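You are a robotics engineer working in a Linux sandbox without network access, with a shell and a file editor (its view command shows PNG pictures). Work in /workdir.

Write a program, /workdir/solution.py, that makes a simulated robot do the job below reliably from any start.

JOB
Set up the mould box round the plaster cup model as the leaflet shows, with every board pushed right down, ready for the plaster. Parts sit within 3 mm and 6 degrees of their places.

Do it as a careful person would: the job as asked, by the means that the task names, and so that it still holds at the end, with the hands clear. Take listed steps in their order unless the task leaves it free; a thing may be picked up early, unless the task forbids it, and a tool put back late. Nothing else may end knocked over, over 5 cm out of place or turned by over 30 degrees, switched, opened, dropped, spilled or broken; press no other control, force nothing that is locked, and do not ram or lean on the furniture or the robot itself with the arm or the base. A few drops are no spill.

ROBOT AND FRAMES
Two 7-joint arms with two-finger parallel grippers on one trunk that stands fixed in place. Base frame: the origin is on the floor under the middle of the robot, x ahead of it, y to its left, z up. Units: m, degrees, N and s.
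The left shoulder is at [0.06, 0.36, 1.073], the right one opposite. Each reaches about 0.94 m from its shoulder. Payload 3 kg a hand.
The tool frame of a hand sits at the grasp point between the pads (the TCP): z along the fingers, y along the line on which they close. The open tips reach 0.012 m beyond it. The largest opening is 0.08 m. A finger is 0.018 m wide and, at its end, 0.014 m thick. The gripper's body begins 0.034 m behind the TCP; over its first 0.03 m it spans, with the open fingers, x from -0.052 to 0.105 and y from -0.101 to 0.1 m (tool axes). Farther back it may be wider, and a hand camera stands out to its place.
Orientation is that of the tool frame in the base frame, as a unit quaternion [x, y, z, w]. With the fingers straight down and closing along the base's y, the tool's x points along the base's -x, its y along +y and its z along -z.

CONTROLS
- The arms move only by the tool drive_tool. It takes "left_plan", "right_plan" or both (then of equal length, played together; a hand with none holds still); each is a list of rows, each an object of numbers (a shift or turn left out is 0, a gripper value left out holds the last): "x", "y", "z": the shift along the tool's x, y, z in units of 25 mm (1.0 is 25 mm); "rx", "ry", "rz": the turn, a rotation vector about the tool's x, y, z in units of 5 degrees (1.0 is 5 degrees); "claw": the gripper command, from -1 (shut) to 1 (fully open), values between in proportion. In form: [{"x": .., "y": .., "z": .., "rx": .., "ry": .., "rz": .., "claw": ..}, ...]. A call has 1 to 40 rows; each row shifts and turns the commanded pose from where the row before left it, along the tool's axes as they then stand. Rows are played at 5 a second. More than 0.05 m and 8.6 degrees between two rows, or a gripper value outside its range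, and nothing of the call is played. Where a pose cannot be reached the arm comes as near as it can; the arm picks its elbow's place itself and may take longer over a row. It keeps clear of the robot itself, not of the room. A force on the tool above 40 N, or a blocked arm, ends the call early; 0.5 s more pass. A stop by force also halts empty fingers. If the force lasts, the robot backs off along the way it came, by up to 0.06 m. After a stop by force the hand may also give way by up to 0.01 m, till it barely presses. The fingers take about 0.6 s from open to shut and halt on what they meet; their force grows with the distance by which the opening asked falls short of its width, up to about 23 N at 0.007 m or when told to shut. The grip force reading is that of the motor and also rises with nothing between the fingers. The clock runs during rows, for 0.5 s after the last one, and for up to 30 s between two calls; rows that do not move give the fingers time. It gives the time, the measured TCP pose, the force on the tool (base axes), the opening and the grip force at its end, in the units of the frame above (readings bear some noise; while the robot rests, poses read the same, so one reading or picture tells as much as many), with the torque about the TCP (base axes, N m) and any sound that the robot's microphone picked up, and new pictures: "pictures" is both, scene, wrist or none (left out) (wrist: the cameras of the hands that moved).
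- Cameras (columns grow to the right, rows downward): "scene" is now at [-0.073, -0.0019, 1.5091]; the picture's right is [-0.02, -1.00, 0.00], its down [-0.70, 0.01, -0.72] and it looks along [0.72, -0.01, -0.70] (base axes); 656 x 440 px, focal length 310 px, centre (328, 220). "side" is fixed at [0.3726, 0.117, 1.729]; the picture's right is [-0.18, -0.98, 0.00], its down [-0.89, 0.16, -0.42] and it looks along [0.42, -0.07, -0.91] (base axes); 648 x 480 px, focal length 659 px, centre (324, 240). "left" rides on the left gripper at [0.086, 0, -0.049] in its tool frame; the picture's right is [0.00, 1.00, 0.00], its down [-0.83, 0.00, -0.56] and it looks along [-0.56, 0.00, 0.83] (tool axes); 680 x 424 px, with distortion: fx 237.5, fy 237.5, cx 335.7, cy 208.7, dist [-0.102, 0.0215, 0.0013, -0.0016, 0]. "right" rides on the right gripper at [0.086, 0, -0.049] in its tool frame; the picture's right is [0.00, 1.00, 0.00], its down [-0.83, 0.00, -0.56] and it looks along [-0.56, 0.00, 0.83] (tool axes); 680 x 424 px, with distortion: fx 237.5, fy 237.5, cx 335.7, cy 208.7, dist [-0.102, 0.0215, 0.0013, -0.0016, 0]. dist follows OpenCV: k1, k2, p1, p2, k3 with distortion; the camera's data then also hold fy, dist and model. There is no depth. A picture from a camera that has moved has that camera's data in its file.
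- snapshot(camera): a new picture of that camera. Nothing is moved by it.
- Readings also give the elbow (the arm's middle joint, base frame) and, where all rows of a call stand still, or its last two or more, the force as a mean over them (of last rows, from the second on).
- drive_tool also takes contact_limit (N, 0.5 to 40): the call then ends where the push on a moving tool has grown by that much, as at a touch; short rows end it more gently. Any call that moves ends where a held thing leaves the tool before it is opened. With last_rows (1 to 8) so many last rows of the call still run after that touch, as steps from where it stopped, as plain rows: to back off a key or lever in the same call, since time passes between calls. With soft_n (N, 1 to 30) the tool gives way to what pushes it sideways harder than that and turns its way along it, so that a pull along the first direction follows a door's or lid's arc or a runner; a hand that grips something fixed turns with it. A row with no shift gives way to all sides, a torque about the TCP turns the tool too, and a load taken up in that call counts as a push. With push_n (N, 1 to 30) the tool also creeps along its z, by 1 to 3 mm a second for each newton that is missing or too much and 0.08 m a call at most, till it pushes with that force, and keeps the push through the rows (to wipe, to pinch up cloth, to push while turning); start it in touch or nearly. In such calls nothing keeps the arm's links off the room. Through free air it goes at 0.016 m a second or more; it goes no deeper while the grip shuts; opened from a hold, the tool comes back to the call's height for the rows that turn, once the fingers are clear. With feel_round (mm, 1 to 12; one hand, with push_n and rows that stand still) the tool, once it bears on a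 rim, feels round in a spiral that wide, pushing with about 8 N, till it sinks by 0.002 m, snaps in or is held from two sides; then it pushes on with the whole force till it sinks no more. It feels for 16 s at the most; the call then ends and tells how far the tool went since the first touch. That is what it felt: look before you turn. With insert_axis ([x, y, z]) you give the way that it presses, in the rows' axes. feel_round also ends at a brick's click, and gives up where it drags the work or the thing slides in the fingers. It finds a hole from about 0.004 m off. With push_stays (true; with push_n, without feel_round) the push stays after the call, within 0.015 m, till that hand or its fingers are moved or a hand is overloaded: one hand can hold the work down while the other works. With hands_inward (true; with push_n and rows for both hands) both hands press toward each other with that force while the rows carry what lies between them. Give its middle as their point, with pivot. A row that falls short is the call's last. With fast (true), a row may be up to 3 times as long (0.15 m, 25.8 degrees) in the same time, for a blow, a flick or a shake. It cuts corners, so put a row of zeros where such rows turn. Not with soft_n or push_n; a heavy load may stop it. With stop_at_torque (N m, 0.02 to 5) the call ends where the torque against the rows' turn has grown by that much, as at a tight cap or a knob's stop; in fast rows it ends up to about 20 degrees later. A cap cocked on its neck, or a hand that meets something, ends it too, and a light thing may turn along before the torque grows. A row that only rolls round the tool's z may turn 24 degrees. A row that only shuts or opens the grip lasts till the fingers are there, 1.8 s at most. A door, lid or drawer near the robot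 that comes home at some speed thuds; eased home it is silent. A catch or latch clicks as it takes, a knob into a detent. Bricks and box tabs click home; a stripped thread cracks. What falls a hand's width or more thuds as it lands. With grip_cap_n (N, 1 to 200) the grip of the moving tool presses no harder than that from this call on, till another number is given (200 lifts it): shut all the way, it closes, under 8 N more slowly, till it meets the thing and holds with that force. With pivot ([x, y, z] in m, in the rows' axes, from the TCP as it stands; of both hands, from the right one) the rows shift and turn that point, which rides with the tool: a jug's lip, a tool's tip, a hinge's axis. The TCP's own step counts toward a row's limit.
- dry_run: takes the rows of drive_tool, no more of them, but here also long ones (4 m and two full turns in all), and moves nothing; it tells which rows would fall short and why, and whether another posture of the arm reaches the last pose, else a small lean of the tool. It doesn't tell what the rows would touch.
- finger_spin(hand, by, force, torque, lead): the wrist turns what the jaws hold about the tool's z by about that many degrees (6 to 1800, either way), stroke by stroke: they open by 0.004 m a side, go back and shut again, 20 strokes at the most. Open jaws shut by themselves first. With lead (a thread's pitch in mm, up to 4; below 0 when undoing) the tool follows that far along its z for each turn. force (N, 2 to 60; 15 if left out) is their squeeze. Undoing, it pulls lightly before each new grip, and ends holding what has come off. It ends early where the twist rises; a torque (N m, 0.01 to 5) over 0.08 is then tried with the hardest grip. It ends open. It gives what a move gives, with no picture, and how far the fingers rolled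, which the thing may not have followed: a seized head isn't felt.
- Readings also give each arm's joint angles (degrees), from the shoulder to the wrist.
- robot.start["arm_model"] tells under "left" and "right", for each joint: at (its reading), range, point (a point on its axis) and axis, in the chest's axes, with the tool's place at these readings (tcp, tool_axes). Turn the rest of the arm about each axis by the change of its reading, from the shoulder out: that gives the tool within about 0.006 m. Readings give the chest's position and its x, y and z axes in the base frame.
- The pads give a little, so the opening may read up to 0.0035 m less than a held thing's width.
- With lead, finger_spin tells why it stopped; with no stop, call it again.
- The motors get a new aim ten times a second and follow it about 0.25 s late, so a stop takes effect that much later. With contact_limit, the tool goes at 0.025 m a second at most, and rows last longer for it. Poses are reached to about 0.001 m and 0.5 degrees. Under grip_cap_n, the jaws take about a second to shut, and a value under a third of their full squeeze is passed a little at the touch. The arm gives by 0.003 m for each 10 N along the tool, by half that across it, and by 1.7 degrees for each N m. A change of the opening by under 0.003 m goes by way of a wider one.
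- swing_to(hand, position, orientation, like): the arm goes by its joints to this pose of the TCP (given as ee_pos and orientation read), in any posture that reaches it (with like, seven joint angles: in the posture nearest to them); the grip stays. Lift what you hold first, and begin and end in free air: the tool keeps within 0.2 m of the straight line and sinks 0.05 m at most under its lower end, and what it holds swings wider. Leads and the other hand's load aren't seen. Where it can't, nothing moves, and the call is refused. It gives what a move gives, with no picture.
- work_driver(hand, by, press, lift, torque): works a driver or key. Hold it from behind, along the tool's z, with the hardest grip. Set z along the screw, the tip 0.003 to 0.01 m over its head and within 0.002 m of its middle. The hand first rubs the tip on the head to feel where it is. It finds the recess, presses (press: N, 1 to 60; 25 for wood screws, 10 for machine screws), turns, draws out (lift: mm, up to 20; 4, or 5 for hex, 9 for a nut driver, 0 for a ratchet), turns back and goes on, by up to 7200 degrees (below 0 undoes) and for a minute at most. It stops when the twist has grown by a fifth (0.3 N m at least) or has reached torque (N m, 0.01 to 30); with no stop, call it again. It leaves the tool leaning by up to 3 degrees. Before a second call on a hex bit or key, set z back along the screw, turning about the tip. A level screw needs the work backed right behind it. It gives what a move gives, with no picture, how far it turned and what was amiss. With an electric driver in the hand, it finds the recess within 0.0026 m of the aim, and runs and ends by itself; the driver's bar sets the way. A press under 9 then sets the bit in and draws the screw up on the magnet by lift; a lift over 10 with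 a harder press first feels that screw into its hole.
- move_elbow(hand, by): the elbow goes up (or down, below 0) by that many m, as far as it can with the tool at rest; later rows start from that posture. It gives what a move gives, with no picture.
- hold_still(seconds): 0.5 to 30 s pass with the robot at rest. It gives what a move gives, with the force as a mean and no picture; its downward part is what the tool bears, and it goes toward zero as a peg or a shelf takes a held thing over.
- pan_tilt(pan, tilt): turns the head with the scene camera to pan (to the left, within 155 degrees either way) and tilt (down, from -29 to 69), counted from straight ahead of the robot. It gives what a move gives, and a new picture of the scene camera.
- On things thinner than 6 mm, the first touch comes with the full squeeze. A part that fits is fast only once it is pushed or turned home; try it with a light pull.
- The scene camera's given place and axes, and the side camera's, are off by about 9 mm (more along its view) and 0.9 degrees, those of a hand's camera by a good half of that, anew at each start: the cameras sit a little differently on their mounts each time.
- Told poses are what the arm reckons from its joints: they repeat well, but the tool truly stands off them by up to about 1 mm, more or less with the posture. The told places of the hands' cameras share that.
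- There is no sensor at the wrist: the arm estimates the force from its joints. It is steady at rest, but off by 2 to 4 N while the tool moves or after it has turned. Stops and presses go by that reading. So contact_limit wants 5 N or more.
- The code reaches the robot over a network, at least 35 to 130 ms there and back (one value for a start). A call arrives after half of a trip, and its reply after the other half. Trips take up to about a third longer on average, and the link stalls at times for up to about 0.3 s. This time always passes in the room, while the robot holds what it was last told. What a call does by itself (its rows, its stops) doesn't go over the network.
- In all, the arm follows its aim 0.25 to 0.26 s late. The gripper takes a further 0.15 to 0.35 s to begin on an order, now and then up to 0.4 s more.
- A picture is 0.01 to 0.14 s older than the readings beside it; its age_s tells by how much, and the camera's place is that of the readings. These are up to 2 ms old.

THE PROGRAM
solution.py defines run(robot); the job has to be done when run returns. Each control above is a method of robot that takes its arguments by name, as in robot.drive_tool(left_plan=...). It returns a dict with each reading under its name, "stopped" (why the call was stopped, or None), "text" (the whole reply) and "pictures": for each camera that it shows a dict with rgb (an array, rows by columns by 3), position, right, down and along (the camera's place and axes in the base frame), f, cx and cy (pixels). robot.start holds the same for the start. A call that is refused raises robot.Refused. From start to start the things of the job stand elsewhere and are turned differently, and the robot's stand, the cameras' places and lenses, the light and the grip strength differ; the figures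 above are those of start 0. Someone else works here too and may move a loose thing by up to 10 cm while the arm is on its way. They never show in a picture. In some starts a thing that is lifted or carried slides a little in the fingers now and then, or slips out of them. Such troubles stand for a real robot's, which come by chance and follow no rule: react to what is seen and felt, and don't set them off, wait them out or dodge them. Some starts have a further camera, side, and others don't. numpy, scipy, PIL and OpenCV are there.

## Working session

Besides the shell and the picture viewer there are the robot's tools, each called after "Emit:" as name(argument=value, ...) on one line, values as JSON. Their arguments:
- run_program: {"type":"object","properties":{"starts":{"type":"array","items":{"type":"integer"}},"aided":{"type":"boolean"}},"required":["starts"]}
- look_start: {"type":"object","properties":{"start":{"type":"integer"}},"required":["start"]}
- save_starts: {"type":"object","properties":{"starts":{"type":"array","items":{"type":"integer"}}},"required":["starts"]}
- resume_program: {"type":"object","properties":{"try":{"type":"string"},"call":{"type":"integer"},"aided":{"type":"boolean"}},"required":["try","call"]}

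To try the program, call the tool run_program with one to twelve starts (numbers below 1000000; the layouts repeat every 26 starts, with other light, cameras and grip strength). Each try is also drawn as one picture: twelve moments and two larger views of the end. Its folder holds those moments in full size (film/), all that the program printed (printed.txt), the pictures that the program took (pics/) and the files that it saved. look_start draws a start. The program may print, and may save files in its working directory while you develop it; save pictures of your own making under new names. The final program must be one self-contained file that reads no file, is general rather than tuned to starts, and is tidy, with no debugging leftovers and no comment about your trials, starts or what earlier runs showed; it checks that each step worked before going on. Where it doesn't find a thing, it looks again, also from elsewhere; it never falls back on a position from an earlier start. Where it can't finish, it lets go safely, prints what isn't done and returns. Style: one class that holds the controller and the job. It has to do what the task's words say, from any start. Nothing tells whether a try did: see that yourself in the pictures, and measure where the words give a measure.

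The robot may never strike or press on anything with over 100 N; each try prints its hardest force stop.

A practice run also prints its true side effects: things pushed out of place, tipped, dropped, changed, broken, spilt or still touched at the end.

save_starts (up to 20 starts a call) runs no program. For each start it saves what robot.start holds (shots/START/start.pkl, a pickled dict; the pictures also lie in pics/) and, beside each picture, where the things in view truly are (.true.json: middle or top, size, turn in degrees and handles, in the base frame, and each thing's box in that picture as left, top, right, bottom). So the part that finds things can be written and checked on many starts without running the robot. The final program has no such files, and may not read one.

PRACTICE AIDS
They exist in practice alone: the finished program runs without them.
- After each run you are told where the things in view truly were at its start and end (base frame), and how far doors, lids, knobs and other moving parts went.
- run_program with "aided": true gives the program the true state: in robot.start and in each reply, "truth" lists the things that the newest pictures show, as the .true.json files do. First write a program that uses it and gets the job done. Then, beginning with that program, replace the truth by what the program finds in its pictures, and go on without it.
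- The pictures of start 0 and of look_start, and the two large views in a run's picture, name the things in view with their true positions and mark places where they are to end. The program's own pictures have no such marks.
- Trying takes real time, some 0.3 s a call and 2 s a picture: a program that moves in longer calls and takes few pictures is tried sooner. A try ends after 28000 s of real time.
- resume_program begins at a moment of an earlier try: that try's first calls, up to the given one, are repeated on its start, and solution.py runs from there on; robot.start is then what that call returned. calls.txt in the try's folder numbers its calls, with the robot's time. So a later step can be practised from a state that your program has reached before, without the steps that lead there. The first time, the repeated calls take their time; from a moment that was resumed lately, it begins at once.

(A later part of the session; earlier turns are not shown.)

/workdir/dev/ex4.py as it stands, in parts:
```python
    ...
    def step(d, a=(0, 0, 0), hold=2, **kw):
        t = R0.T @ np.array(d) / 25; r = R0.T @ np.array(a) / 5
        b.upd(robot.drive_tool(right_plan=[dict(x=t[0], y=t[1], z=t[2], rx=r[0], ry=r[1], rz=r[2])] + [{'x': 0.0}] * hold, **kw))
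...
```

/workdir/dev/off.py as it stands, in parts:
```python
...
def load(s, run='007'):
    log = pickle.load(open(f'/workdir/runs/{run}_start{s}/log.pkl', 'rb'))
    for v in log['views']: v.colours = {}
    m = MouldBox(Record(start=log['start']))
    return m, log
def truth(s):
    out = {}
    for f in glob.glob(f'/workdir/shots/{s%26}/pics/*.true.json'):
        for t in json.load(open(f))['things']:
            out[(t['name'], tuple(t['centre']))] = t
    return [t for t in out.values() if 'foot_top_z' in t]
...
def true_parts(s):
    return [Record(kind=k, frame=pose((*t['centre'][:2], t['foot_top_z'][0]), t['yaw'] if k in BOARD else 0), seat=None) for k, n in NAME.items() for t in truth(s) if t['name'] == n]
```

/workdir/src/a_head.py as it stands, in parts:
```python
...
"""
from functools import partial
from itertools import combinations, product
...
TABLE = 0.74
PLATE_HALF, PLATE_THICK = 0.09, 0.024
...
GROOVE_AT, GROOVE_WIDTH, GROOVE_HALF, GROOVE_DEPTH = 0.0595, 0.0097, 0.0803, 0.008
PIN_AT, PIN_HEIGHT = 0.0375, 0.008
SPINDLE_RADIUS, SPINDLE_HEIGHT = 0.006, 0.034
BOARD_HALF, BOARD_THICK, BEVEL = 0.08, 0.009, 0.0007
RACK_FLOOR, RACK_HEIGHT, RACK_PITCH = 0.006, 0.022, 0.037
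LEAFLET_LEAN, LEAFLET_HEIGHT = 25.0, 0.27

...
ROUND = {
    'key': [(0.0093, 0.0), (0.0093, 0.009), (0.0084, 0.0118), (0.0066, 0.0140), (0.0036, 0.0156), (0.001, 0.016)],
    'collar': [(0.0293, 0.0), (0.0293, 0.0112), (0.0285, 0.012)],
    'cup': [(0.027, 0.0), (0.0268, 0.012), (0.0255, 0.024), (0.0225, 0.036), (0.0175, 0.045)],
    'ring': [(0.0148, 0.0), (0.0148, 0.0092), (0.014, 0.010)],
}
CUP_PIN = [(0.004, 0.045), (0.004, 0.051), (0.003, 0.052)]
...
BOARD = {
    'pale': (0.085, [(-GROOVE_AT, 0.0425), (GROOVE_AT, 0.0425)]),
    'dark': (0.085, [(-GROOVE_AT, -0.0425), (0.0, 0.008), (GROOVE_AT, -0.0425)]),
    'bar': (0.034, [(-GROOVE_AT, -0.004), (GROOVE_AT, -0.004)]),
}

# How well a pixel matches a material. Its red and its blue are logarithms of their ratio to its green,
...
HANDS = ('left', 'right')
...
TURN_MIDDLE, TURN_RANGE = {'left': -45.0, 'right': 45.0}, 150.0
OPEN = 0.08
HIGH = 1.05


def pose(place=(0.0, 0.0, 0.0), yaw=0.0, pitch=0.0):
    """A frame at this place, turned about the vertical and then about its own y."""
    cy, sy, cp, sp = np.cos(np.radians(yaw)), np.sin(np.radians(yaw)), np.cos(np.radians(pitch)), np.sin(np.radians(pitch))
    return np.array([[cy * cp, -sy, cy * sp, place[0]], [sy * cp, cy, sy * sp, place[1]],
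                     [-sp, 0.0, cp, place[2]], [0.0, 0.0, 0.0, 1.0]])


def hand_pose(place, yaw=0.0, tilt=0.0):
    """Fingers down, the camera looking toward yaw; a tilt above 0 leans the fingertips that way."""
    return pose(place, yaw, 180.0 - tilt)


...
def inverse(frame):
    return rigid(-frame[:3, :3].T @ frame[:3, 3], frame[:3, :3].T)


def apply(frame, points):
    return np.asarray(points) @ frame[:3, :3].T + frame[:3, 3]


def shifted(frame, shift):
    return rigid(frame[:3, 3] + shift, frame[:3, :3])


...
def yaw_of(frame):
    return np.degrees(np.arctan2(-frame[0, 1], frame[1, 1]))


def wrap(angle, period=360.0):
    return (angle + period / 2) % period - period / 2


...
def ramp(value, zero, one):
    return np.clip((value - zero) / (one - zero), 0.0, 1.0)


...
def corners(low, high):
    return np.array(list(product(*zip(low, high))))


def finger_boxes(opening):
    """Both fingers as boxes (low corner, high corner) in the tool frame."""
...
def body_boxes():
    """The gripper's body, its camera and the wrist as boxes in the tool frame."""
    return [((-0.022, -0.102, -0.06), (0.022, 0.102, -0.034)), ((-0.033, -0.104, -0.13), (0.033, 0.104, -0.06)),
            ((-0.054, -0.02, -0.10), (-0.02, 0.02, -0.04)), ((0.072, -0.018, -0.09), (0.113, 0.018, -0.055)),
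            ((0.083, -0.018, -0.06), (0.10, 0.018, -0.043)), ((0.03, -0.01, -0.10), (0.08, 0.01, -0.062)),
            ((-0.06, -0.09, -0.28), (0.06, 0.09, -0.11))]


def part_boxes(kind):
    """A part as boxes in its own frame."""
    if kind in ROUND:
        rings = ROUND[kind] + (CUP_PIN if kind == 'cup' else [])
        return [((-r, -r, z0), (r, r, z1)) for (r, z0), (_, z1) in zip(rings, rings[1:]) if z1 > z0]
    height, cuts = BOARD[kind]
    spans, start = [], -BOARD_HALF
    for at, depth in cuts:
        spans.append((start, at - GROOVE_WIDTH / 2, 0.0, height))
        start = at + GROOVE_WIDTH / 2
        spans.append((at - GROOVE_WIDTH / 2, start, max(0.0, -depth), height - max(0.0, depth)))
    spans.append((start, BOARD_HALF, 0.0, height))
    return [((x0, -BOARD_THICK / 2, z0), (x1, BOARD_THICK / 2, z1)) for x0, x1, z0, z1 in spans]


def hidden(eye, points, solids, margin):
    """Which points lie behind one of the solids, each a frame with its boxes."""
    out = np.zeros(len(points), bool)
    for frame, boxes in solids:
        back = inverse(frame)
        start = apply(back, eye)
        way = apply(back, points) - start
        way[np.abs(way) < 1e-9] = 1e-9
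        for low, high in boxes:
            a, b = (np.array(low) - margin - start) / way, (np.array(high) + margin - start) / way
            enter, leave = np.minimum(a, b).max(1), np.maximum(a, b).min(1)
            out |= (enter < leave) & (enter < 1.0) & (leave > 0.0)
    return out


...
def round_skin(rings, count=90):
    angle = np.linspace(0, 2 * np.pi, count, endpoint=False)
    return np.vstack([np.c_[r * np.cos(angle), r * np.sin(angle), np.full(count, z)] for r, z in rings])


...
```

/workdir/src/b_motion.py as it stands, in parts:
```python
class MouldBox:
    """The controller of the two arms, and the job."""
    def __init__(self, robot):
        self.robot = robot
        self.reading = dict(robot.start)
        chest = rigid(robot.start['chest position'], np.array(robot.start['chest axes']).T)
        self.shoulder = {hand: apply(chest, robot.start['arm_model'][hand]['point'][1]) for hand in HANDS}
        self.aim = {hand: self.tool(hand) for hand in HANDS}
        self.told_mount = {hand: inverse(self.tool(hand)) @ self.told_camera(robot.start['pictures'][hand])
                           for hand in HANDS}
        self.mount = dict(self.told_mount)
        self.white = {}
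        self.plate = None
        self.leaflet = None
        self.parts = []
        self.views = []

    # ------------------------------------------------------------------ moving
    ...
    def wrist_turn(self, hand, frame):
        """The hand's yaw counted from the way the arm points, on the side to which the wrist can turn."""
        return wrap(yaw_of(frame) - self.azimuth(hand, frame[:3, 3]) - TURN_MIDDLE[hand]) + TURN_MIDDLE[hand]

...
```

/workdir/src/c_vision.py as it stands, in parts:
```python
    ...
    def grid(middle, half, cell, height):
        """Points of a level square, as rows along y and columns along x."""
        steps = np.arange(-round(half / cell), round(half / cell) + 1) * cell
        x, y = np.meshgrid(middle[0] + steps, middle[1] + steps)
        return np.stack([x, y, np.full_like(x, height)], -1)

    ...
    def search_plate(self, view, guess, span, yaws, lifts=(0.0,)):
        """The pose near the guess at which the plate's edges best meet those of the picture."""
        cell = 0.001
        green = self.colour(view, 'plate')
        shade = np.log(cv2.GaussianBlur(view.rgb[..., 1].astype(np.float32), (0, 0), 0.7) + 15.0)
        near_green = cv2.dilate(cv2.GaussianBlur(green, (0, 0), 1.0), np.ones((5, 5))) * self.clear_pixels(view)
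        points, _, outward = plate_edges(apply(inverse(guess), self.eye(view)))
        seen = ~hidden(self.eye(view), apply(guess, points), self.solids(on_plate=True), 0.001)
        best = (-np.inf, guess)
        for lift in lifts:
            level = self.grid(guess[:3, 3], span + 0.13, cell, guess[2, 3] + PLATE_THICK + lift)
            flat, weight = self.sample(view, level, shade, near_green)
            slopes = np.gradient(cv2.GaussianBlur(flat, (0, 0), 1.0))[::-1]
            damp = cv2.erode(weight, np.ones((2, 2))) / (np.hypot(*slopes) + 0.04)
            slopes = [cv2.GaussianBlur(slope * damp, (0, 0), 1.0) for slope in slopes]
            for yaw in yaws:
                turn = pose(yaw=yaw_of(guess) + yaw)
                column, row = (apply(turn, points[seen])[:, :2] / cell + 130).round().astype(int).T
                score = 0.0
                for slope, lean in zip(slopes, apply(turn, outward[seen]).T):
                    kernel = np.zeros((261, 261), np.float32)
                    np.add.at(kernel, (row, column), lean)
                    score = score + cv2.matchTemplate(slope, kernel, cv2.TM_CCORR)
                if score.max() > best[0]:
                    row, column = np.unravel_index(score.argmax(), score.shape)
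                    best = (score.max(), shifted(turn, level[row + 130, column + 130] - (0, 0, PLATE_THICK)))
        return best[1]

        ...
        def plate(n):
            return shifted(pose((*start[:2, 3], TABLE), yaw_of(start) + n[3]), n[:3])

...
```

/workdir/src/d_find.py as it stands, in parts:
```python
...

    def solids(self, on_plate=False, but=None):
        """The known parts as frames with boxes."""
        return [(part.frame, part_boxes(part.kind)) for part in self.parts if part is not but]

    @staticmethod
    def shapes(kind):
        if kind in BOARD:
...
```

View /tmp/m.png

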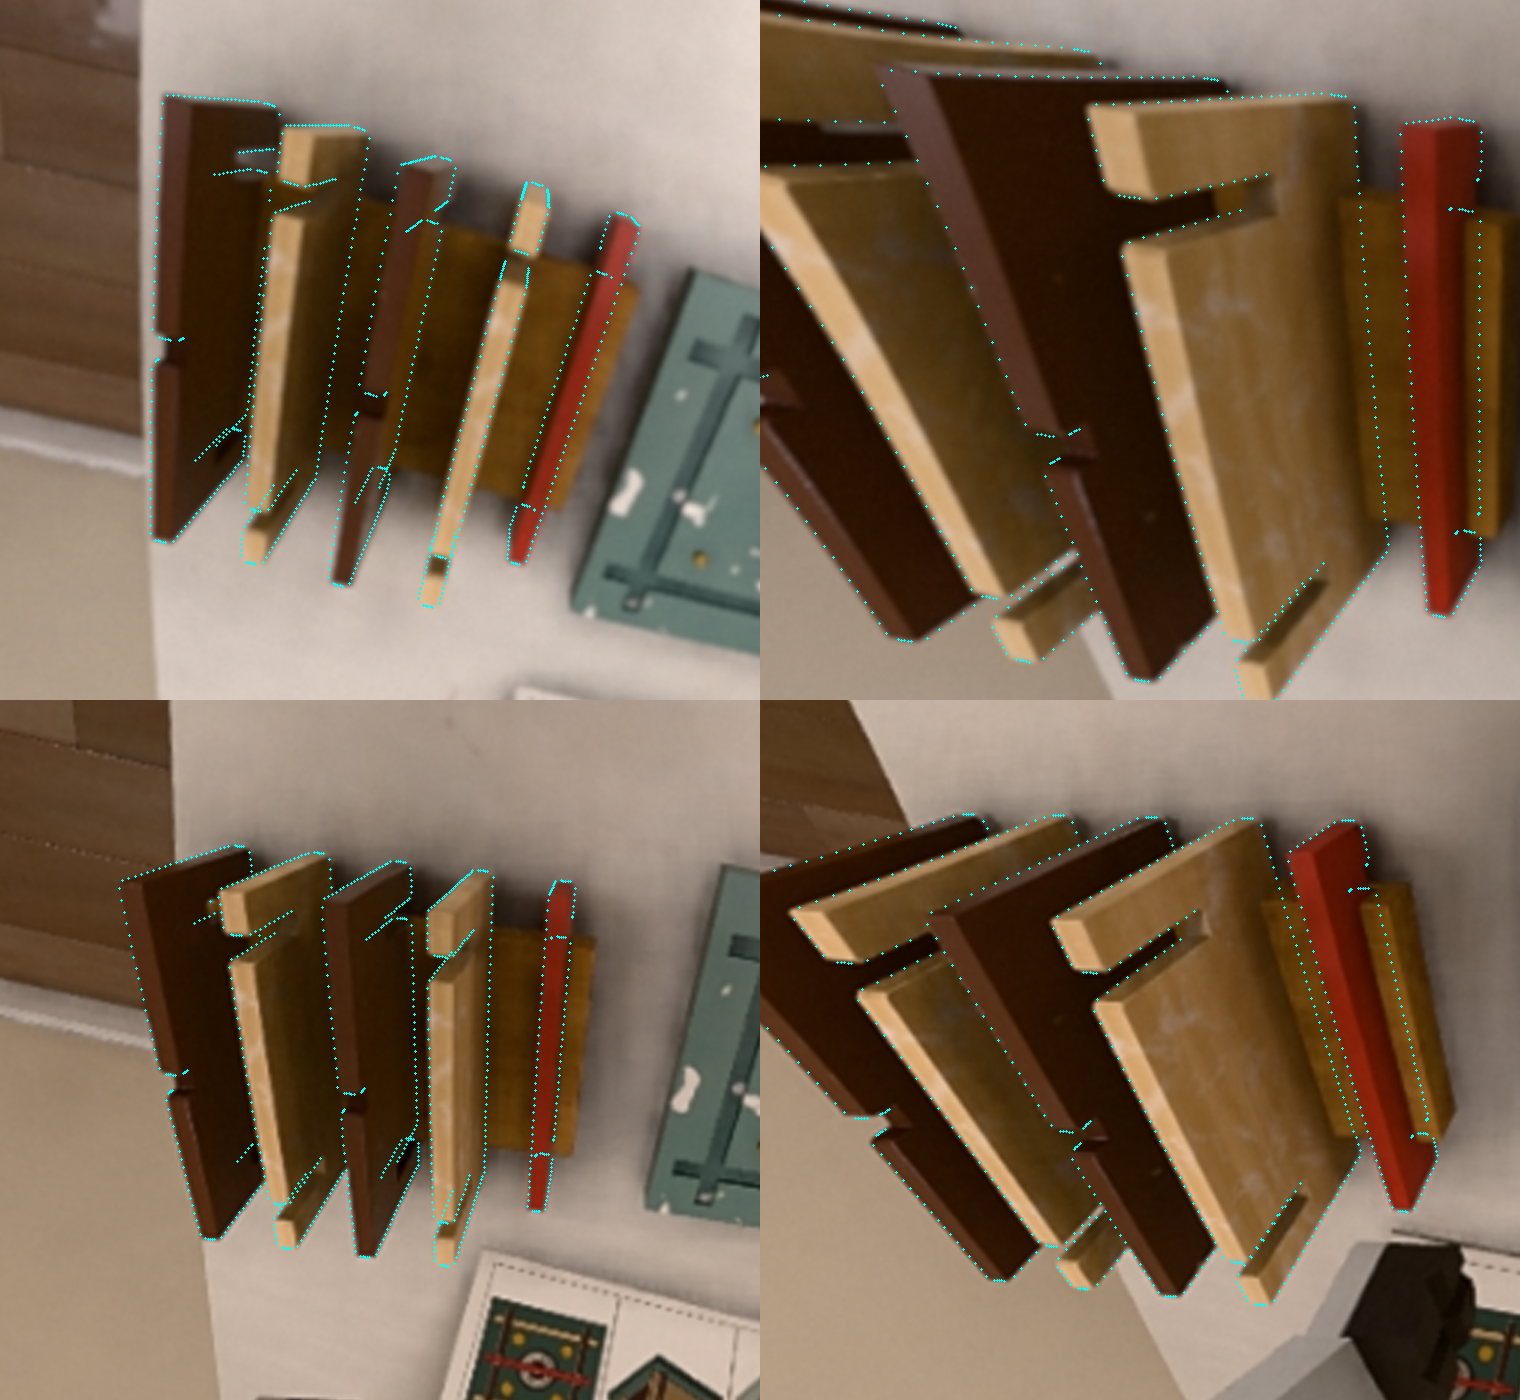

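```bash
cd /workdir && python - <<'EOF'
p='src/a_head.py'
s=open(p).read()
s=s.replace("from functools import partial","from functools import cache, partial")
s=s.replace("LEAFLET_LEAN, LEAFLET_HEIGHT = 25.0, 0.27","LEAFLET_HEIGHT = 0.27")
s=s.replace("""    'dark': (0.085, [(-GROOVE_AT, -0.0425), (0.0, 0.008), (GROOVE_AT, -0.0425)]),
    'bar': (0.034, [(-GROOVE_AT, -0.004), (GROOVE_AT, -0.004)]),
}
""","""    'dark': (0.085, [(-GROOVE_AT, -0.0425), (0.0, 0.005), (GROOVE_AT, -0.0425)]),
    'bar': (0.034, [(-GROOVE_AT, -0.005), (GROOVE_AT, -0.005)]),
}
# The leaflet's steps: the part, its place on the plate (x toward the leaflet), its turn there,
# and how far it slides down into that place.
STEPS = [('key', (x * PIN_AT, y * PIN_AT, PLATE_THICK), 0.0, PIN_HEIGHT) for x, y in product((1, -1), (-1, 1))] \\
    + [('collar', (0.0, 0.0, PLATE_THICK), 0.0, SPINDLE_HEIGHT),
       ('cup', (0.0, 0.0, PLATE_THICK + 0.012), 0.0, SPINDLE_HEIGHT - 0.012),
       ('ring', (0.0, 0.0, PLATE_THICK + 0.057), 0.0, 0.007)] \\
    + [('pale', (x * GROOVE_AT, 0.0, PLATE_THICK - GROOVE_DEPTH), 90.0, GROOVE_DEPTH) for x in (1, -1)] \\
    + [('dark', (0.0, y * GROOVE_AT, PLATE_THICK - GROOVE_DEPTH), 0.0, 0.085) for y in (1, -1)] \\
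    + [('bar', (0.0, 0.0, PLATE_THICK - GROOVE_DEPTH + 0.075), 90.0, 0.01)]
# How a thing is held: its width, and the height of the fingertips above its underside.
HOLD = {'key': (0.0186, 0.002), 'collar': (0.0586, 0.002), 'cup': (0.054, 0.008), 'ring': (0.0296, 0.002),
        'pale': (BOARD_THICK, 0.066), 'dark': (BOARD_THICK, 0.066), 'bar': (BOARD_THICK, 0.0195),
        'spindle': (2 * SPINDLE_RADIUS, 0.012)}
""")
s=s.replace("OPEN = 0.08\n","OPEN, TIP = 0.08, 0.012\n")
s=s.replace('''def hidden(eye, points''','''def box_skin(low, high, cell=0.004):
    """Points all over a box's faces."""
    axes = [np.linspace(a, b, int((b - a) / cell) + 2) for a, b in zip(low, high)]
    points = np.stack(np.meshgrid(*axes), -1).reshape(-1, 3)
    return points[((points == low) | (points == high)).any(1)]


@cache
def part_skin(kind):
    """Points all over a part, in its own frame."""
    if kind == 'plate':
        return np.vstack([box_skin((-PLATE_HALF, -PLATE_HALF, PLATE_THICK / 2), (PLATE_HALF, PLATE_HALF, PLATE_THICK), 0.006)]
                         + [round_skin([(0.003, PIN_HEIGHT)], 6) + (x, y, PLATE_THICK) for x, y in product((-PIN_AT, PIN_AT), repeat=2)])
    if kind == 'spindle':
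        return round_skin([(SPINDLE_RADIUS, z) for z in np.linspace(0.0, SPINDLE_HEIGHT, 8)], 12)
    if kind in BOARD:
        return box_skin((-BOARD_HALF, -BOARD_THICK / 2, 0.0), (BOARD_HALF, BOARD_THICK / 2, BOARD[kind][0]), 0.006)
    radii, heights = np.transpose(ROUND[kind] + (CUP_PIN if kind == 'cup' else []))
    return round_skin([(np.interp(z, heights, radii), z) for z in np.linspace(0.0, heights[-1], int(heights[-1] / 0.003) + 2)], 32)


def distance(points, boxes):
    """The least distance from the points to the boxes; below 0 where a point is inside one."""
    if not len(points):
        return np.inf
    low, high = np.array(boxes).transpose(1, 0, 2)[:, :, None]
    beyond = np.maximum(low - points, points - high)
    return float((np.linalg.norm(np.maximum(beyond, 0.0), axis=-1) + np.minimum(beyond.max(-1), 0.0)).min())


def grip_pose(kind, tilt, along=0.0):
    """The hand's pose in the frame of the thing that it holds, with the pads' lowest part on the thing."""
    frame = hand_pose((0.0, 0.0, 0.0), 0.0, tilt)
    touch, corner = apply(frame, [(0.005 * np.clip(tilt / 30.0, -1, 1), 0.0, TIP), (0.009 * np.sign(tilt), 0.0, TIP)])
    return shifted(frame, (along - touch[0], 0.0, HOLD[kind][1] - corner[2]))


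def hidden(eye, points''')
s=s.replace('''    """A part as boxes in its own frame."""
''','''    """A part as boxes in its own frame."""
    if kind == 'plate':
        return [((-PLATE_HALF, -PLATE_HALF, 0.0), (PLATE_HALF, PLATE_HALF, PLATE_THICK))]
    if kind == 'spindle':
        return [((-SPINDLE_RADIUS, -SPINDLE_RADIUS, 0.0), (SPINDLE_RADIUS, SPINDLE_RADIUS, SPINDLE_HEIGHT))]
''')
open(p,'w').write(s)

p='src/b_motion.py'
s=open(p).read()
s=s.replace("""        self.parts = []
        self.views = []
""","""        self.clutter = np.zeros((0, 3))
        self.loose = []
        self.steps = [Record(kind=kind, seat=pose(place, yaw), depth=depth, done=False) for kind, place, yaw, depth in STEPS]
""")
open(p,'w').write(s)

p='src/d_find.py'
s=open(p).read()
old=s[s.index("    def solids("):s.index("    @staticmethod\n    def shapes")]
s=s.replace(old,'''    def things(self, but=None):
        """All that is known to stand on the table or the plate, as (kind, frame)."""
        return [('spindle', self.plate @ pose((0.0, 0.0, PLATE_THICK)))] * (but != 'spindle') \\
            + [(step.kind, self.plate @ step.seat) for step in self.steps if step.done and step is not but] \\
            + [(part.kind, part.frame) for part in self.loose if part is not but]

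    def solids(self, but=None):
        return [(frame, part_boxes(kind)) for kind, frame in self.things(but)]

''')
open(p,'w').write(s)
p='src/c_vision.py'
s=open(p).read()
s=s.replace("self.solids(on_plate=True)","self.solids()")
open(p,'w').write(s)
EOF
cat > src/e_plan.py <<'EOF'

    # ------------------------------------------------------------------ planning

    def obstacles(self, but=None):
        """Points on everything that a hand must keep off."""
        clouds = [self.clutter, apply(self.plate, part_skin('plate'))]
        clouds += [apply(frame, part_skin(kind)) for kind, frame in self.things(but)]
        if self.leaflet is not None:
            clouds.append(apply(self.leaflet, box_skin((-0.004, -0.5, 0.0), (-0.003, 0.5, LEAFLET_HEIGHT + 0.04), 0.012)))
        return np.vstack(clouds)

    @staticmethod
    def clearance(frame, boxes, cloud, enough=0.02):
        """How far these boxes, carried by the frame, stay from the points; counted up to enough."""
        points = apply(inverse(frame), cloud)
        low, high = np.min(boxes, (0, 1)) - enough, np.max(boxes, (0, 1)) + enough
        return min(enough, distance(points[((points > low) & (points < high)).all(1)], boxes))

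    def strain(self, hand, frame):
        """How awkward a pose is for the arm; infinite if it is out of reach."""
        slack, turn = self.slack(hand, frame), abs(self.wrist_turn(hand, frame) - TURN_MIDDLE[hand])
        if slack < 0.005 or turn > TURN_RANGE:
            return np.inf
        return 2.0 * ramp(slack, 0.025, 0.005) ** 2 + 0.3 * (turn / TURN_RANGE) ** 2

    def best_pose(self, hand, frames, opening, cloud):
        """(cost, pose) for the pose among these that is easiest on the arm and clearest for the hand."""
        best = (np.inf, None)
        for strain, frame in sorted(((self.strain(hand, frame), frame) for frame in frames), key=lambda pair: pair[0]):
            if strain >= best[0]:
                break
            if any(hand == who and np.allclose(frame, where, atol=0.02) for who, where in self.refused):
                continue
            fingers = self.clearance(frame, finger_boxes(opening), cloud + (0.0, 0.0, -0.001))
            body = min([self.clearance(frame, body_boxes(), cloud)]
                       + [apply(frame, corners(*box))[:, 2].min() - TABLE for box in body_boxes()])
            if fingers > 0.001 and body > 0.003:
                cost = strain + 3.0 * ramp(fingers, 0.006, 0.001) + 3.0 * ramp(body, 0.015, 0.003)
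                best = min(best, (cost, frame), key=lambda pair: pair[0])
        return best

    def plan(self, kind, source, target, but, turns=None):
        """The best way to take a thing from one frame to another in one grip, or None."""
        if kind in BOARD:
            grips = [(0.04 * abs(tilt) + 15.0 * abs(along), grip_pose(kind, tilt, along))
                     for tilt, along in product((0, 10, -10, -20, -30), (0.0, -0.018, 0.018, -0.036, 0.036))
                     if kind != 'dark' or along]
        else:
            grips = [(0.04 * abs(tilt), grip_pose(kind, tilt)) for tilt in (0, 10, -10, 18, -20, -28, -36, -45, -55)]
        yaws = (0.0, 180.0) if kind in BOARD else np.arange(0.0, 360.0, 15.0)
        cloud = self.obstacles(but)
        near = [cloud[np.linalg.norm(cloud[:, :2] - end[:2, 3], axis=1) < 0.33] for end in (source, target)]
        best = Record(cost=np.inf)
        for (cost, grip), hand in product(sorted(grips, key=lambda pair: pair[0]), HANDS):
            cost += 0.2 * (hand != self.active)
            if cost >= best.cost or distance(apply(inverse(grip), part_skin(kind)), body_boxes()) < 0.002:
                continue
            poses = [[end @ pose(yaw=yaw) @ grip for yaw in yaws] for end in (source, target)]
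            if min(self.strain(hand, frame) for frame in poses[1]) == np.inf:
                continue
            pick_cost, pick = self.best_pose(hand, poses[0], self.wide(kind), near[0])
            if cost + pick_cost >= best.cost:
                continue
            if kind not in BOARD and turns is not None:
                poses[1] = [shifted(pick, target[:3, 3] - source[:3, 3])]
            place_cost, place = self.best_pose(hand, poses[1], self.wide(kind), near[1])
            if cost + pick_cost + place_cost < best.cost:
                best = Record(cost=cost + pick_cost + place_cost, hand=hand, grip=grip, pick=pick, place=place)
        return best if best.cost < np.inf else None

    @staticmethod
    def wide(kind):
        """The opening with which the fingers go round a thing."""
        return HOLD[kind][0] + 0.012

    def slide_for(self, hand):
        """The free straight slide on the table that brings the plate best within this arm's reach."""
        cell, middle = 0.003, self.plate[:3, 3]
        level = self.grid(middle, 0.39, cell, 0.0)
        cloud = np.vstack([self.clutter] + [apply(part.frame, part_skin(part.kind)) for part in self.loose])
        taken = np.zeros(level.shape[:2], np.uint8)
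        column, row = ((cloud[:, :2] - level[0, 0, :2]) / cell).round().astype(int).T
        inside = (np.minimum(row, column) >= 0) & (np.maximum(row, column) < len(taken))
        taken[row[inside], column[inside]] = 1
        square = np.abs(apply(pose(yaw=-yaw_of(self.plate)), self.grid((0, 0), 0.132, cell, 0.0))).max(-1) < PLATE_HALF
        blocked = cv2.dilate(taken, square.astype(np.uint8))
        room = (distance_transform_edt(1 - blocked) - distance_transform_edt(blocked)) * cell
        slides = self.grid((0, 0), 0.24, 0.006, 0.0).reshape(-1, 3)
        ways = np.linspace(0, 1, 40)[:, None, None] * slides
        rooms = map_coordinates(room, (ways[..., 1] / cell + len(room) // 2, ways[..., 0] / cell + len(room) // 2), order=1)
        free = (rooms >= np.minimum(0.009, rooms[0] - 0.0005 + 0.1 * np.linalg.norm(ways, axis=-1))).all(0)
        far = np.linalg.norm((middle + slides - self.shoulder[hand])[:, :2], axis=1)
        return slides[np.where(free, np.maximum(far, EASY_REACH) + 0.15 * np.linalg.norm(slides, axis=1), np.inf).argmin()]
EOF
python - <<'EOF'
p='/workdir/src/a_head.py'
s=open(p).read()
s=s.replace("HIGH = 1.05\n","HIGH, EASY_REACH = 1.05, 0.715\n")
open(p,'w').write(s)
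p='/workdir/src/b_motion.py'
s=open(p).read()
s=s.replace("""        self.loose = []
""","""        self.loose = []
        self.refused = []
        self.active = None
""")
open(p,'w').write(s)
EOF
cd dev && cat > t9.py <<'EOF'
from off import *
def world(s):
    st = pickle.load(open(f'/workdir/shots/{s}/start.pkl', 'rb'))
    m = MouldBox(Record(start=st)); T = truth(s)
    p = [t for t in T if t['name'] == 'casting plate'][0]
    face = -90 if s == 18 else 0
    m.plate = pose((*p['centre'][:2], TABLE), face + wrap(p['yaw'] - face, 90))
    m.leaflet = m.plate @ pose((0.15, 0, 0), 0, 31) if s != 18 else pose((0.687, -0.31, TABLE), -90, 31)
    if s != 18: m.leaflet = pose((max(0.96, p['centre'][0] + .14), 0.05, TABLE), 0, 31)
    m.loose = true_parts(s)
    cl = [apply(pose((*t['centre'][:2], TABLE), t['yaw']), box_skin((-t['size'][0]/2, -t['size'][1]/2, .021), (t['size'][0]/2, t['size'][1]/2, .022))) for t in T if t['name'] in ('board rack', 'colour pot')]
    cl.append(box_skin((0.5, -0.5, .761), (0.555, 0.5, .762)) if s != 18 else box_skin((0.3, 0.13, .761), (1.0, 0.16, .762)))
    m.clutter = np.vstack(cl)
    return m
def tilt(p): return np.degrees(np.arctan2(p.grip[0, 2], -p.grip[2, 2]))
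if __name__ == '__main__':
  for s in map(int, sys.argv[1:]) if sys.argv[1:] else range(26):
    m = world(s); out = '%2d n%d' % (s, len(m.loose)); t0 = time.time()
    for i, st in enumerate(m.steps):
        if i in (0, 4, 7):
            ps = [p for p in m.loose if (p.kind in BOARD) == (st.kind in BOARD)]
            c = np.mean([p.frame[:3, 3] for p in ps], 0)
            hand = min(HANDS, key=lambda h: np.linalg.norm(c - m.shoulder[h]))
            for k in range(2):
                sl = m.slide_for(hand)
                far = lambda f: np.linalg.norm((f[:3, 3] - m.shoulder[hand])[:2])
                if far(m.plate) - far(shifted(m.plate, sl)) > (0.015 if i < 7 else 0.005):
                    m.plate = shifted(m.plate, sl); out += ' [%s %.0f>%.3f]' % (hand[0], 1000 * np.linalg.norm(sl), far(m.plate))
        plans = [(m.plan(st.kind, p.frame, m.plate @ st.seat, p), p) for p in m.loose if p.kind == st.kind]
        plans = [x for x in plans if x[0]]
        if not plans: out += ' %s:NONE' % st.kind; cand = [p for p in m.loose if p.kind == st.kind]; m.loose = [p for p in m.loose if not cand or p is not cand[0]]; st.done = True; continue
        pl, p = min(plans, key=lambda x: x[0].cost)
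        out += ' %s%s%.0f/%.1f' % (st.kind[:2], pl.hand[0].upper(), tilt(pl), pl.cost)
        m.loose = [q for q in m.loose if q is not p]; st.done = True; m.active = pl.hand
    print(out, '%.0fs' % (time.time() - t0), flush=True)
EOF
python t9.py
```

```text
 0 n12 [l 38>0.749] keL10/2.3 keL10/2.1 keL10/4.5 keL10/2.1 [l 84>0.725] coL0/2.1 cuL0/0.0 riL0/0.4 [r 140>0.718] paR0/2.1 paR0/2.0 daR0/0.4 daR0/0.4 baR10/1.9 3s
 1 n12 [l 40>0.744] keL10/2.3 keL0/1.8 keL10/2.2 keL-20/3.0 coL0/2.1 cuL0/0.0 riL0/0.4 [r 94>0.734] paR0/2.0 paR0/2.2 daR0/0.4 daR0/0.4 baR10/3.1 3s
 2 n12 [l 60>0.730] keL0/2.0 keL0/1.8 keL0/1.8 keL10/2.1 coL10/2.2 cuL0/0.0 riL0/0.4 [r 106>0.734] paR0/2.1 paR0/2.2 daR0/0.4 daR0/0.4 baR10/1.4 3s
 3 n12 [l 68>0.735] keL0/2.0 keL0/1.9 keL10/2.3 keL18/3.5 coL0/2.1 cuL0/0.0 riL0/0.4 [r 111>0.738] paR0/2.0 paR0/2.2 daR0/0.4 daR0/0.4 baR0/4.3 3s
 4 n12 [l 63>0.744] keL10/2.3 keL0/1.8 keL0/1.8 keL10/2.1 [l 66>0.715] coL0/2.1 cuL0/0.0 riL0/0.5 [r 119>0.729] paR0/2.4 paR10/2.7 daR0/0.4 daR0/0.4 baR-20/1.9 3s
 5 n12 [l 40>0.762] keL10/2.4 keL10/2.1 keL0/1.8 keL-28/4.4 [l 54>0.740] coL0/2.1 cuL0/0.0 riL0/0.4 [r 166>0.713] paR0/2.1 paR0/2.0 daR0/0.4 daR0/0.4 baR0/0.8 2s
 6 n12 [l 30>0.774] keL18/2.5 keL10/2.2 keL0/1.8 keL0/2.8 [l 186>0.724] coL0/2.1 cuL0/0.0 riL0/0.4 [r 252>0.713] paR0/2.4 paR10/2.2 daR0/0.4 daR0/0.4 baR-10/0.8 3s
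 7 n12 [l 51>0.736] keL0/2.2 keL0/1.8 keL0/1.8 keL-20/3.6 coL0/2.1 cuL0/0.0 riL0/0.5 [r 107>0.718] paR0/2.0 paR0/2.2 daR0/0.4 daR0/0.4 baR0/1.5 3s
 8 n12 [l 84>0.750] keL10/2.3 keL0/1.8 keL0/1.8 keL10/2.1 [l 84>0.715] coL0/2.1 cuL0/0.0 riL0/0.5 [r 146>0.713] paR0/2.1 paR0/1.9 daR0/0.4 daR0/0.4 baR10/1.0 3s
 9 n12 [l 49>0.724] keL0/2.0 keL0/1.8 keL0/1.8 keL18/2.4 coL0/2.1 cuL0/0.0 riL0/0.4 [r 90>0.732] paR0/2.2 paR0/1.9 daR0/0.4 daR0/0.4 baR0/4.5 3s
10 n12 keL18/2.5 keL10/2.2 keL0/1.9 keL0/1.8 [l 61>0.751] coL0/2.1 cuL0/0.0 riL0/0.5 [r 174>0.715] paR0/2.5 paR-10/2.2 daR0/0.4 daR0/0.4 baR-30/3.5 3s
11 n12 [l 38>0.755] keL10/2.3 keL0/1.8 keL0/1.8 keL18/2.4 coL0/2.1 cuL0/0.0 riL10/0.5 [r 125>0.715] paR0/2.1 paR0/2.5 daR0/0.4 daR0/0.4 baR10/2.1 2s
12 n12 [l 40>0.730] keL0/2.0 keL0/1.8 keL0/1.8 keL18/2.4 coL0/2.1 cuL0/0.0 riL-20/4.3 [r 87>0.740] paL0/2.0 paR0/2.2 daR0/0.4 daR0/0.4 bar:NONE 4s
13 n12 [l 40>0.728] keL0/2.0 keL10/2.1 keL0/2.5 keL-28/6.1 coL0/2.1 cuL0/0.0 riL0/0.5 [r 103>0.734] paL0/2.4 paR0/2.4 daR0/0.4 daR0/0.4 bar:NONE 3s
14 n12 [l 30>0.738] keL10/2.3 keL0/1.8 keL10/2.2 key:NONE [l 72>0.716] coL0/2.1 cuL0/0.0 riL10/0.6 [r 167>0.716] paR0/2.1 paR0/1.9 daR0/0.4 daR0/0.4 baR0/1.3 2s
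15 n12 [l 49>0.736] keL10/2.3 keL0/1.8 keL0/2.4 keL-20/2.9 coL0/2.1 cuL0/0.0 riL10/0.5 [r 97>0.735] paR0/2.4 paR0/2.3 daR0/0.4 daR0/0.4 baR0/1.0 3s
16 n12 [l 49>0.758] keL10/2.4 keL10/2.1 keL-10/3.9 keL-36/3.6 [l 115>0.716] coL0/2.1 cuL0/0.0 riL0/0.4 [r 178>0.744] paL0/2.0 paR0/2.2 daR0/0.4 daR0/0.4 bar:NONE 2s
17 n12 [l 51>0.727] keL0/2.0 keL0/1.8 keL10/2.2 keL-36/3.6 coL0/2.1 cuL0/0.0 riL0/0.4 [r 82>0.714] paR0/2.0 paR0/2.2 daR0/0.4 daR0/0.4 baR-10/2.5 3s
18 n12 keR0/2.2 keR-10/2.3 keL-10/2.9 keR-36/4.8 [l 38>0.735] coL-36/6.9 cuL0/0.0 riL0/0.5 paL0/1.8 paL0/2.2 daL0/0.3 daL0/0.3 baR-20/2.5 2s
19 n12 [l 42>0.766] keL18/2.5 keL0/2.0 keL0/1.8 keL10/3.1 [l 54>0.743] coL0/2.1 cuL0/0.0 riL0/0.4 [r 166>0.722] paR0/2.1 paR0/1.9 daR0/0.4 daR0/0.4 bar:NONE 4s
20 n12 [l 82>0.727] keL0/2.0 keL0/1.8 keL0/1.8 keL-36/3.7 coL0/2.1 cuL0/0.0 riL-10/2.3 [r 85>0.731] paL10/2.2 paR0/2.4 daR0/0.4 daR0/0.4 bar:NONE 4s
21 n12 [l 38>0.763] keL10/2.3 keL10/2.2 keL0/1.9 keL10/2.3 coL0/2.1 cuL0/0.0 riL10/0.5 [r 130>0.733] paR0/2.2 paR0/2.0 daR0/0.4 daR0/0.4 baR10/2.0 3s
22 n12 [l 42>0.743] keL10/2.3 keL0/1.8 keL-36/3.5 keL0/3.7 [l 108>0.715] coL0/2.1 cuL0/0.0 riL10/0.5 [r 204>0.729] paR0/2.3 paR0/2.1 daR0/0.4 daR0/0.4 baR-10/4.9 3s
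23 n12 [l 66>0.738] keL0/2.3 keL0/1.9 keL10/2.2 keL18/2.6 coL0/2.1 cuL0/0.0 riL0/0.5 [r 94>0.731] paR0/1.9 paR0/2.1 daR0/0.4 daR0/0.4 baR10/2.3 3s
24 n12 [l 65>0.727] keL0/2.0 keL0/1.8 keL0/1.8 keL18/2.4 coL0/2.1 cuL0/0.0 riL0/0.5 [r 90>0.726] paR0/2.1 paR0/2.3 daR0/0.4 daR0/0.4 baR0/1.4 3s
25 n12 [l 73>0.731] keL0/2.2 keL0/1.8 keL10/2.2 keL18/2.4 [l 36>0.715] coL0/2.1 cuL0/0.0 riL0/0.4 [r 133>0.736] paR0/2.3 paR0/2.1 daR0/0.4 daR0/0.4 baR0/1.0 3s
```

```bash
cd /workdir && python - <<'EOF'
p='src/e_plan.py'
s=open(p).read()
s=s.replace("""            fingers = self.clearance(frame, finger_boxes(opening), cloud + (0.0, 0.0, -0.001))
""","""            tips = apply(frame, corners(*finger_boxes(opening)[0]))[:, 2].min()
            fingers = self.clearance(frame, finger_boxes(opening), cloud[cloud[:, 2] > tips - 0.001])
""")
s=s.replace("""product((0, 10, -10, -20, -30), (0.0, -0.018, 0.018, -0.036, 0.036))
                     if kind != 'dark' or along]""","""product((0, 10, -10, 18, -20, -30, -40), GRIP_ALONG[kind])]""")
old=s[s.index("    def slide_for("):]
new='''    def free_slides(self):
        """The straight slides on the table that the plate can make without touching anything."""
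        cell = 0.003
        level = self.grid(self.plate[:3, 3], 0.39, cell, 0.0)
        cloud = np.vstack([self.clutter] + [apply(part.frame, part_skin(part.kind)) for part in self.loose])
        taken = np.zeros(level.shape[:2], np.uint8)
        column, row = ((cloud[:, :2] - level[0, 0, :2]) / cell).round().astype(int).T
        inside = (np.minimum(row, column) >= 0) & (np.maximum(row, column) < len(taken))
        taken[row[inside], column[inside]] = 1
        square = np.abs(apply(pose(yaw=-yaw_of(self.plate)), self.grid((0, 0), 0.132, cell, 0.0))).max(-1) < PLATE_HALF
        blocked = cv2.dilate(taken, square.astype(np.uint8))
        room = (distance_transform_edt(1 - blocked) - distance_transform_edt(blocked)) * cell
        slides = self.grid((0, 0), 0.24, 0.006, 0.0).reshape(-1, 3)
        ways = np.linspace(0, 1, 40)[:, None, None] * slides
        rooms = map_coordinates(room, (ways[..., 1] / cell + len(room) // 2, ways[..., 0] / cell + len(room) // 2), order=1)
        return slides[(rooms >= np.minimum(0.009, rooms[0] - 0.0005 + 0.1 * np.linalg.norm(ways, axis=-1))).all(0)]

    def slide_nearer(self, step):
        """The slide that brings the places for this step and its like within easy reach, or None if none is worth it."""
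        def alike(kind):
            return kind == step.kind or (kind in BOARD and step.kind in BOARD)

        store = np.mean([part.frame[:3, 3] for part in self.loose if alike(part.kind)], axis=0)
        shoulder = min(self.shoulder.values(), key=lambda place: np.linalg.norm(place - store))
        seats = np.array([(self.plate @ other.seat)[:3, 3] for other in self.steps if alike(other.kind) and not other.done])
        slides = np.vstack([np.zeros(3), self.free_slides()])
        far = np.linalg.norm((seats[:, None] + slides - shoulder)[..., :2], axis=-1).max(0)
        cost = np.maximum(far, EASY_REACH) + 0.15 * np.linalg.norm(slides, axis=1)
        return slides[cost.argmin()] if cost[0] - cost.min() > 0.012 else None
'''
s=s.replace(old,new)
open(p,'w').write(s)
p='src/a_head.py'
s=open(p).read()
s=s.replace("HIGH, EASY_REACH = 1.05, 0.715","HIGH, EASY_REACH = 1.05, 0.778")
s=s.replace("""        'spindle': (2 * SPINDLE_RADIUS, 0.012)}
""","""        'spindle': (2 * SPINDLE_RADIUS, 0.012)}
GRIP_ALONG = {'pale': (0.0, -0.018, 0.018, -0.036, 0.036), 'dark': (-0.018, 0.018, -0.036, 0.036),
              'bar': (0.0, -0.018, 0.018, -0.036, 0.036, -0.054, 0.054, -0.07, 0.07)}
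""")
open(p,'w').write(s)
p='dev/t9.py'
s=open(p).read()
old=s[s.index("        if i in (0, 4, 7):"):s.index("        plans = [(m.plan")]
s=s.replace(old,"""        for k in range(2):
            sl = m.slide_nearer(st)
            if sl is not None: m.plate = shifted(m.plate, sl); out += ' [%.0f,%.0f]' % tuple(1000 * sl[:2])
""")
s=s.replace("max(0.96, p['centre'][0] + .14)","max(0.96, p['centre'][0] + .14, 0.05 + max(t.frame[0, 3] for t in true_parts(s)))")
s=s.replace("""out += ' %s%s%.0f/%.1f' % (st.kind[:2], pl.hand[0].upper(), tilt(pl), pl.cost)""","""out += ' %s%s%.0f%s/%.1f' % (st.kind[:2], pl.hand[0].upper(), tilt(pl), '@%.0f' % (1000 * pl.grip[0, 3]) if st.kind in BOARD else '', pl.cost)""")
open(p,'w').write(s)
EOF
cd dev && python t9.py
```

```text
 0 n12 [-36,12] keL10/0.6 keL10/0.4 keL0/2.8 keL0/0.3 coL0/0.3 cuL0/0.0 riL0/0.0 [-78,-18] paR0@-0/2.5 paR0@-0/2.3 daR0@18/0.4 daR0@18/0.4 baR0@36/1.1 2s
 1 n12 [-36,18] keL10/0.6 keL0/0.0 keL10/0.4 keL18/1.4 coL0/0.3 cuL0/0.0 [-36,-36] riL10/1.3 [-48,-6] paR0@-0/2.3 paR0@-0/2.7 daR0@18/0.4 daR0@18/0.4 baR0@54/0.9 2s
 2 n12 [-48,18] keL0/0.2 keL0/0.0 keL0/0.0 keL10/0.4 coL10/0.5 cuL0/0.0 [-48,-18] riL0/0.0 [-24,-42] paR0@-0/2.5 paR0@-18/2.5 daR0@-18/0.4 daR0@-18/0.4 baR10@-0/0.5 1s
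 3 n12 [-48,30] keL0/0.2 keL0/0.0 keL10/0.4 keL10/0.4 coL0/0.3 cuL0/0.0 riL0/0.0 [-78,-48] paR0@-0/2.3 paR0@-0/2.6 daR0@18/0.4 daR0@18/0.4 baR10@70/1.5 1s
 4 n12 [-60,-18] keL10/0.6 keL0/0.0 keL0/0.0 keL10/0.4 coL0/0.3 cuL0/0.0 [-42,0] riL0/0.1 [-42,-24] paR0@-0/2.8 paR10@-0/3.1 daR0@-18/0.4 daR0@-18/0.4 baR-20@1/1.1 1s
 5 n12 [-36,18] keL10/0.7 keL0/0.4 keL10/0.4 keL-28/2.5 coL0/0.3 cuL0/0.0 riL0/0.0 [-108,-60] paR0@-0/2.5 paR0@-0/2.3 daR0@18/0.4 daR0@18/0.4 baR10@54/1.4 2s
 6 n12 [-24,18] keL18/0.9 keL10/0.4 keL0/0.0 keL0/1.0 coL0/0.3 cuL0/0.0 riL0/0.0 [-102,-36] paR10@-0/2.7 paR0@-0/2.6 daR0@18/0.4 daR0@-18/0.4 baR-10@18/0.8 2s
 7 n12 [-36,36] keL0/0.4 keL0/0.0 keL0/0.0 keL-20/1.9 coL0/0.3 cuL0/0.0 riL0/0.1 [-78,-54] paR0@-0/2.4 paR0@-0/2.7 daR0@18/0.4 daR0@-18/0.4 baR10@36/1.3 1s
 8 n12 [-84,0] keL10/0.6 keL0/0.0 keL0/0.0 keL10/0.4 coL0/0.3 cuL0/0.0 riL0/0.0 [-78,-36] paR0@-0/2.5 paR0@-0/2.3 daR0@18/0.4 daR0@18/0.4 baR10@36/1.3 1s
 9 n12 [-48,6] keL0/0.2 keL0/0.0 keL0/0.0 keL18/0.7 coL0/0.3 cuL0/0.0 [-66,18] riL0/0.0 [-6,-66] paR0@-0/2.6 paR0@-0/2.3 daR0@18/0.4 daR0@18/0.4 baR10@70/1.6 1s
10 n12 keL18/0.9 keL10/0.5 keL0/0.1 keL0/0.0 coL0/0.3 cuL0/0.0 riL0/0.0 [-138,-42] paR10@-0/2.8 paR0@-0/2.7 daR0@18/0.4 daR0@18/0.4 baR-20@37/2.5 2s
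11 n12 [-24,30] keL10/0.6 keL0/0.0 keL0/0.0 keL18/0.7 coL0/0.3 cuL0/0.0 riL0/0.1 [-102,-54] paR0@-0/2.4 paR0@-18/2.9 daR0@-18/0.4 daR0@-18/0.4 baR18@17/1.2 1s
12 n12 [-36,18] keL0/0.2 keL0/0.0 keL0/0.0 keL18/0.7 coL0/0.3 cuL0/0.0 riL-20/3.9 [-84,-24] paL0@-0/2.3 paR0@-0/2.5 daR0@-18/0.4 daR0@18/0.4 bar:NONE 2s
13 n12 [-36,18] keL0/0.2 keL10/0.4 keL0/0.7 keL-28/4.5 coL0/0.3 cuL0/0.0 riL0/0.0 [-84,-60] paL0@-0/2.7 paR0@-0/2.8 daR0@18/0.4 daR0@18/0.4 bar:NONE 2s
14 n12 [-24,18] keL10/0.6 keL0/0.0 keL10/0.4 key:NONE coL0/0.3 cuL0/0.0 [-48,-30] riL10/0.5 [-36,-36] paR0@-0/2.5 paR0@-0/2.3 daR0@18/0.4 daR0@18/0.4 baR10@54/1.5 2s
15 n12 [-48,12] keL10/0.6 keL0/0.0 keL0/0.6 keL-20/1.3 coL0/0.3 cuL0/0.0 riL0/0.2 [-90,-36] paR0@-0/2.8 paR0@-0/2.7 daR0@18/0.4 daR0@18/0.4 baR0@-0/0.1 2s
16 n12 [-48,12] keL10/0.6 keL10/0.4 keL18/1.9 keL-36/1.9 coL0/0.3 cuL0/0.0 riL0/0.0 [-108,-36] paL0@-0/2.3 paR0@-0/2.5 daR0@-18/0.4 daR0@18/0.4 bar:NONE 2s
17 n12 [-48,-18] keL0/0.2 keL0/0.0 keL10/0.4 keL-28/1.7 coL0/0.3 cuL0/0.0 [-18,-6] riL0/0.0 [-48,-18] paR0@-0/2.3 paR0@-0/2.6 daR0@18/0.4 daR0@18/0.4 baR10@54/1.5 1s
18 n12 keR0/0.4 keR-10/0.6 keL-10/1.1 keR-36/3.1 coL-36/5.1 cuL0/0.0 riL0/0.0 paR0@-0/2.3 paR0@-0/2.6 daR0@18/0.3 daR0@18/0.3 baR0@36/0.6 2s
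19 n12 [-30,30] keL10/0.9 keL0/0.2 keL10/0.4 keL10/1.3 coL0/0.3 cuL0/0.0 riL0/0.2 [-120,-66] paR0@-0/2.5 paR0@-0/2.3 daR0@18/0.4 daR0@18/0.4 baR0@70/1.1 2s
20 n12 [-78,24] keL0/0.2 keL0/0.0 keL0/0.0 keL-36/1.9 coL0/0.3 cuL0/0.0 riL0/1.9 [-66,-54] paL10@-0/2.5 paR0@-0/2.8 daR0@18/0.4 daR0@18/0.4 baR-10@70/5.0 2s
21 n12 [-24,30] keL10/0.6 keL10/0.4 keL0/0.1 keL10/0.6 coL0/0.3 cuL0/0.0 [-66,-54] riL0/0.3 [-42,-18] paR0@-0/2.6 paR0@-0/2.4 daR0@-18/0.4 daR0@-18/0.4 baR10@36/1.3 1s
22 n12 [-30,30] keL10/0.6 keL0/0.0 keL0/1.9 keL-36/2.3 coL0/0.3 cuL0/0.0 [-84,-6] riL0/0.3 [-12,-66] paR0@-0/2.7 paR0@-0/2.5 daR0@18/0.4 daR0@18/0.4 baR0@70/1.3 2s
23 n12 [-66,0] keL0/0.5 keL0/0.1 keL10/0.4 keL18/1.0 coL0/0.3 cuL0/0.0 riL0/0.0 [-84,-42] paR0@-0/2.2 paR0@-0/2.5 daR0@-18/0.4 daR0@-18/0.4 baR18@35/1.3 1s
24 n12 [-54,24] keL0/0.2 keL0/0.0 keL0/0.0 keL18/0.7 coL0/0.3 cuL0/0.0 riL0/0.1 [-72,-30] paR0@-0/2.4 paR0@-0/2.7 daR0@18/0.4 daR0@-18/0.4 baR0@-0/0.5 1s
25 n12 [-60,42] keL0/0.4 keL0/0.0 keL10/0.4 keL18/0.7 coL0/0.3 cuL0/0.0 riL0/0.0 [-84,-72] paR0@-18/2.6 paR0@-0/2.5 daR0@18/0.4 daR0@18/0.4 baR0@-0/0.1 1s
```

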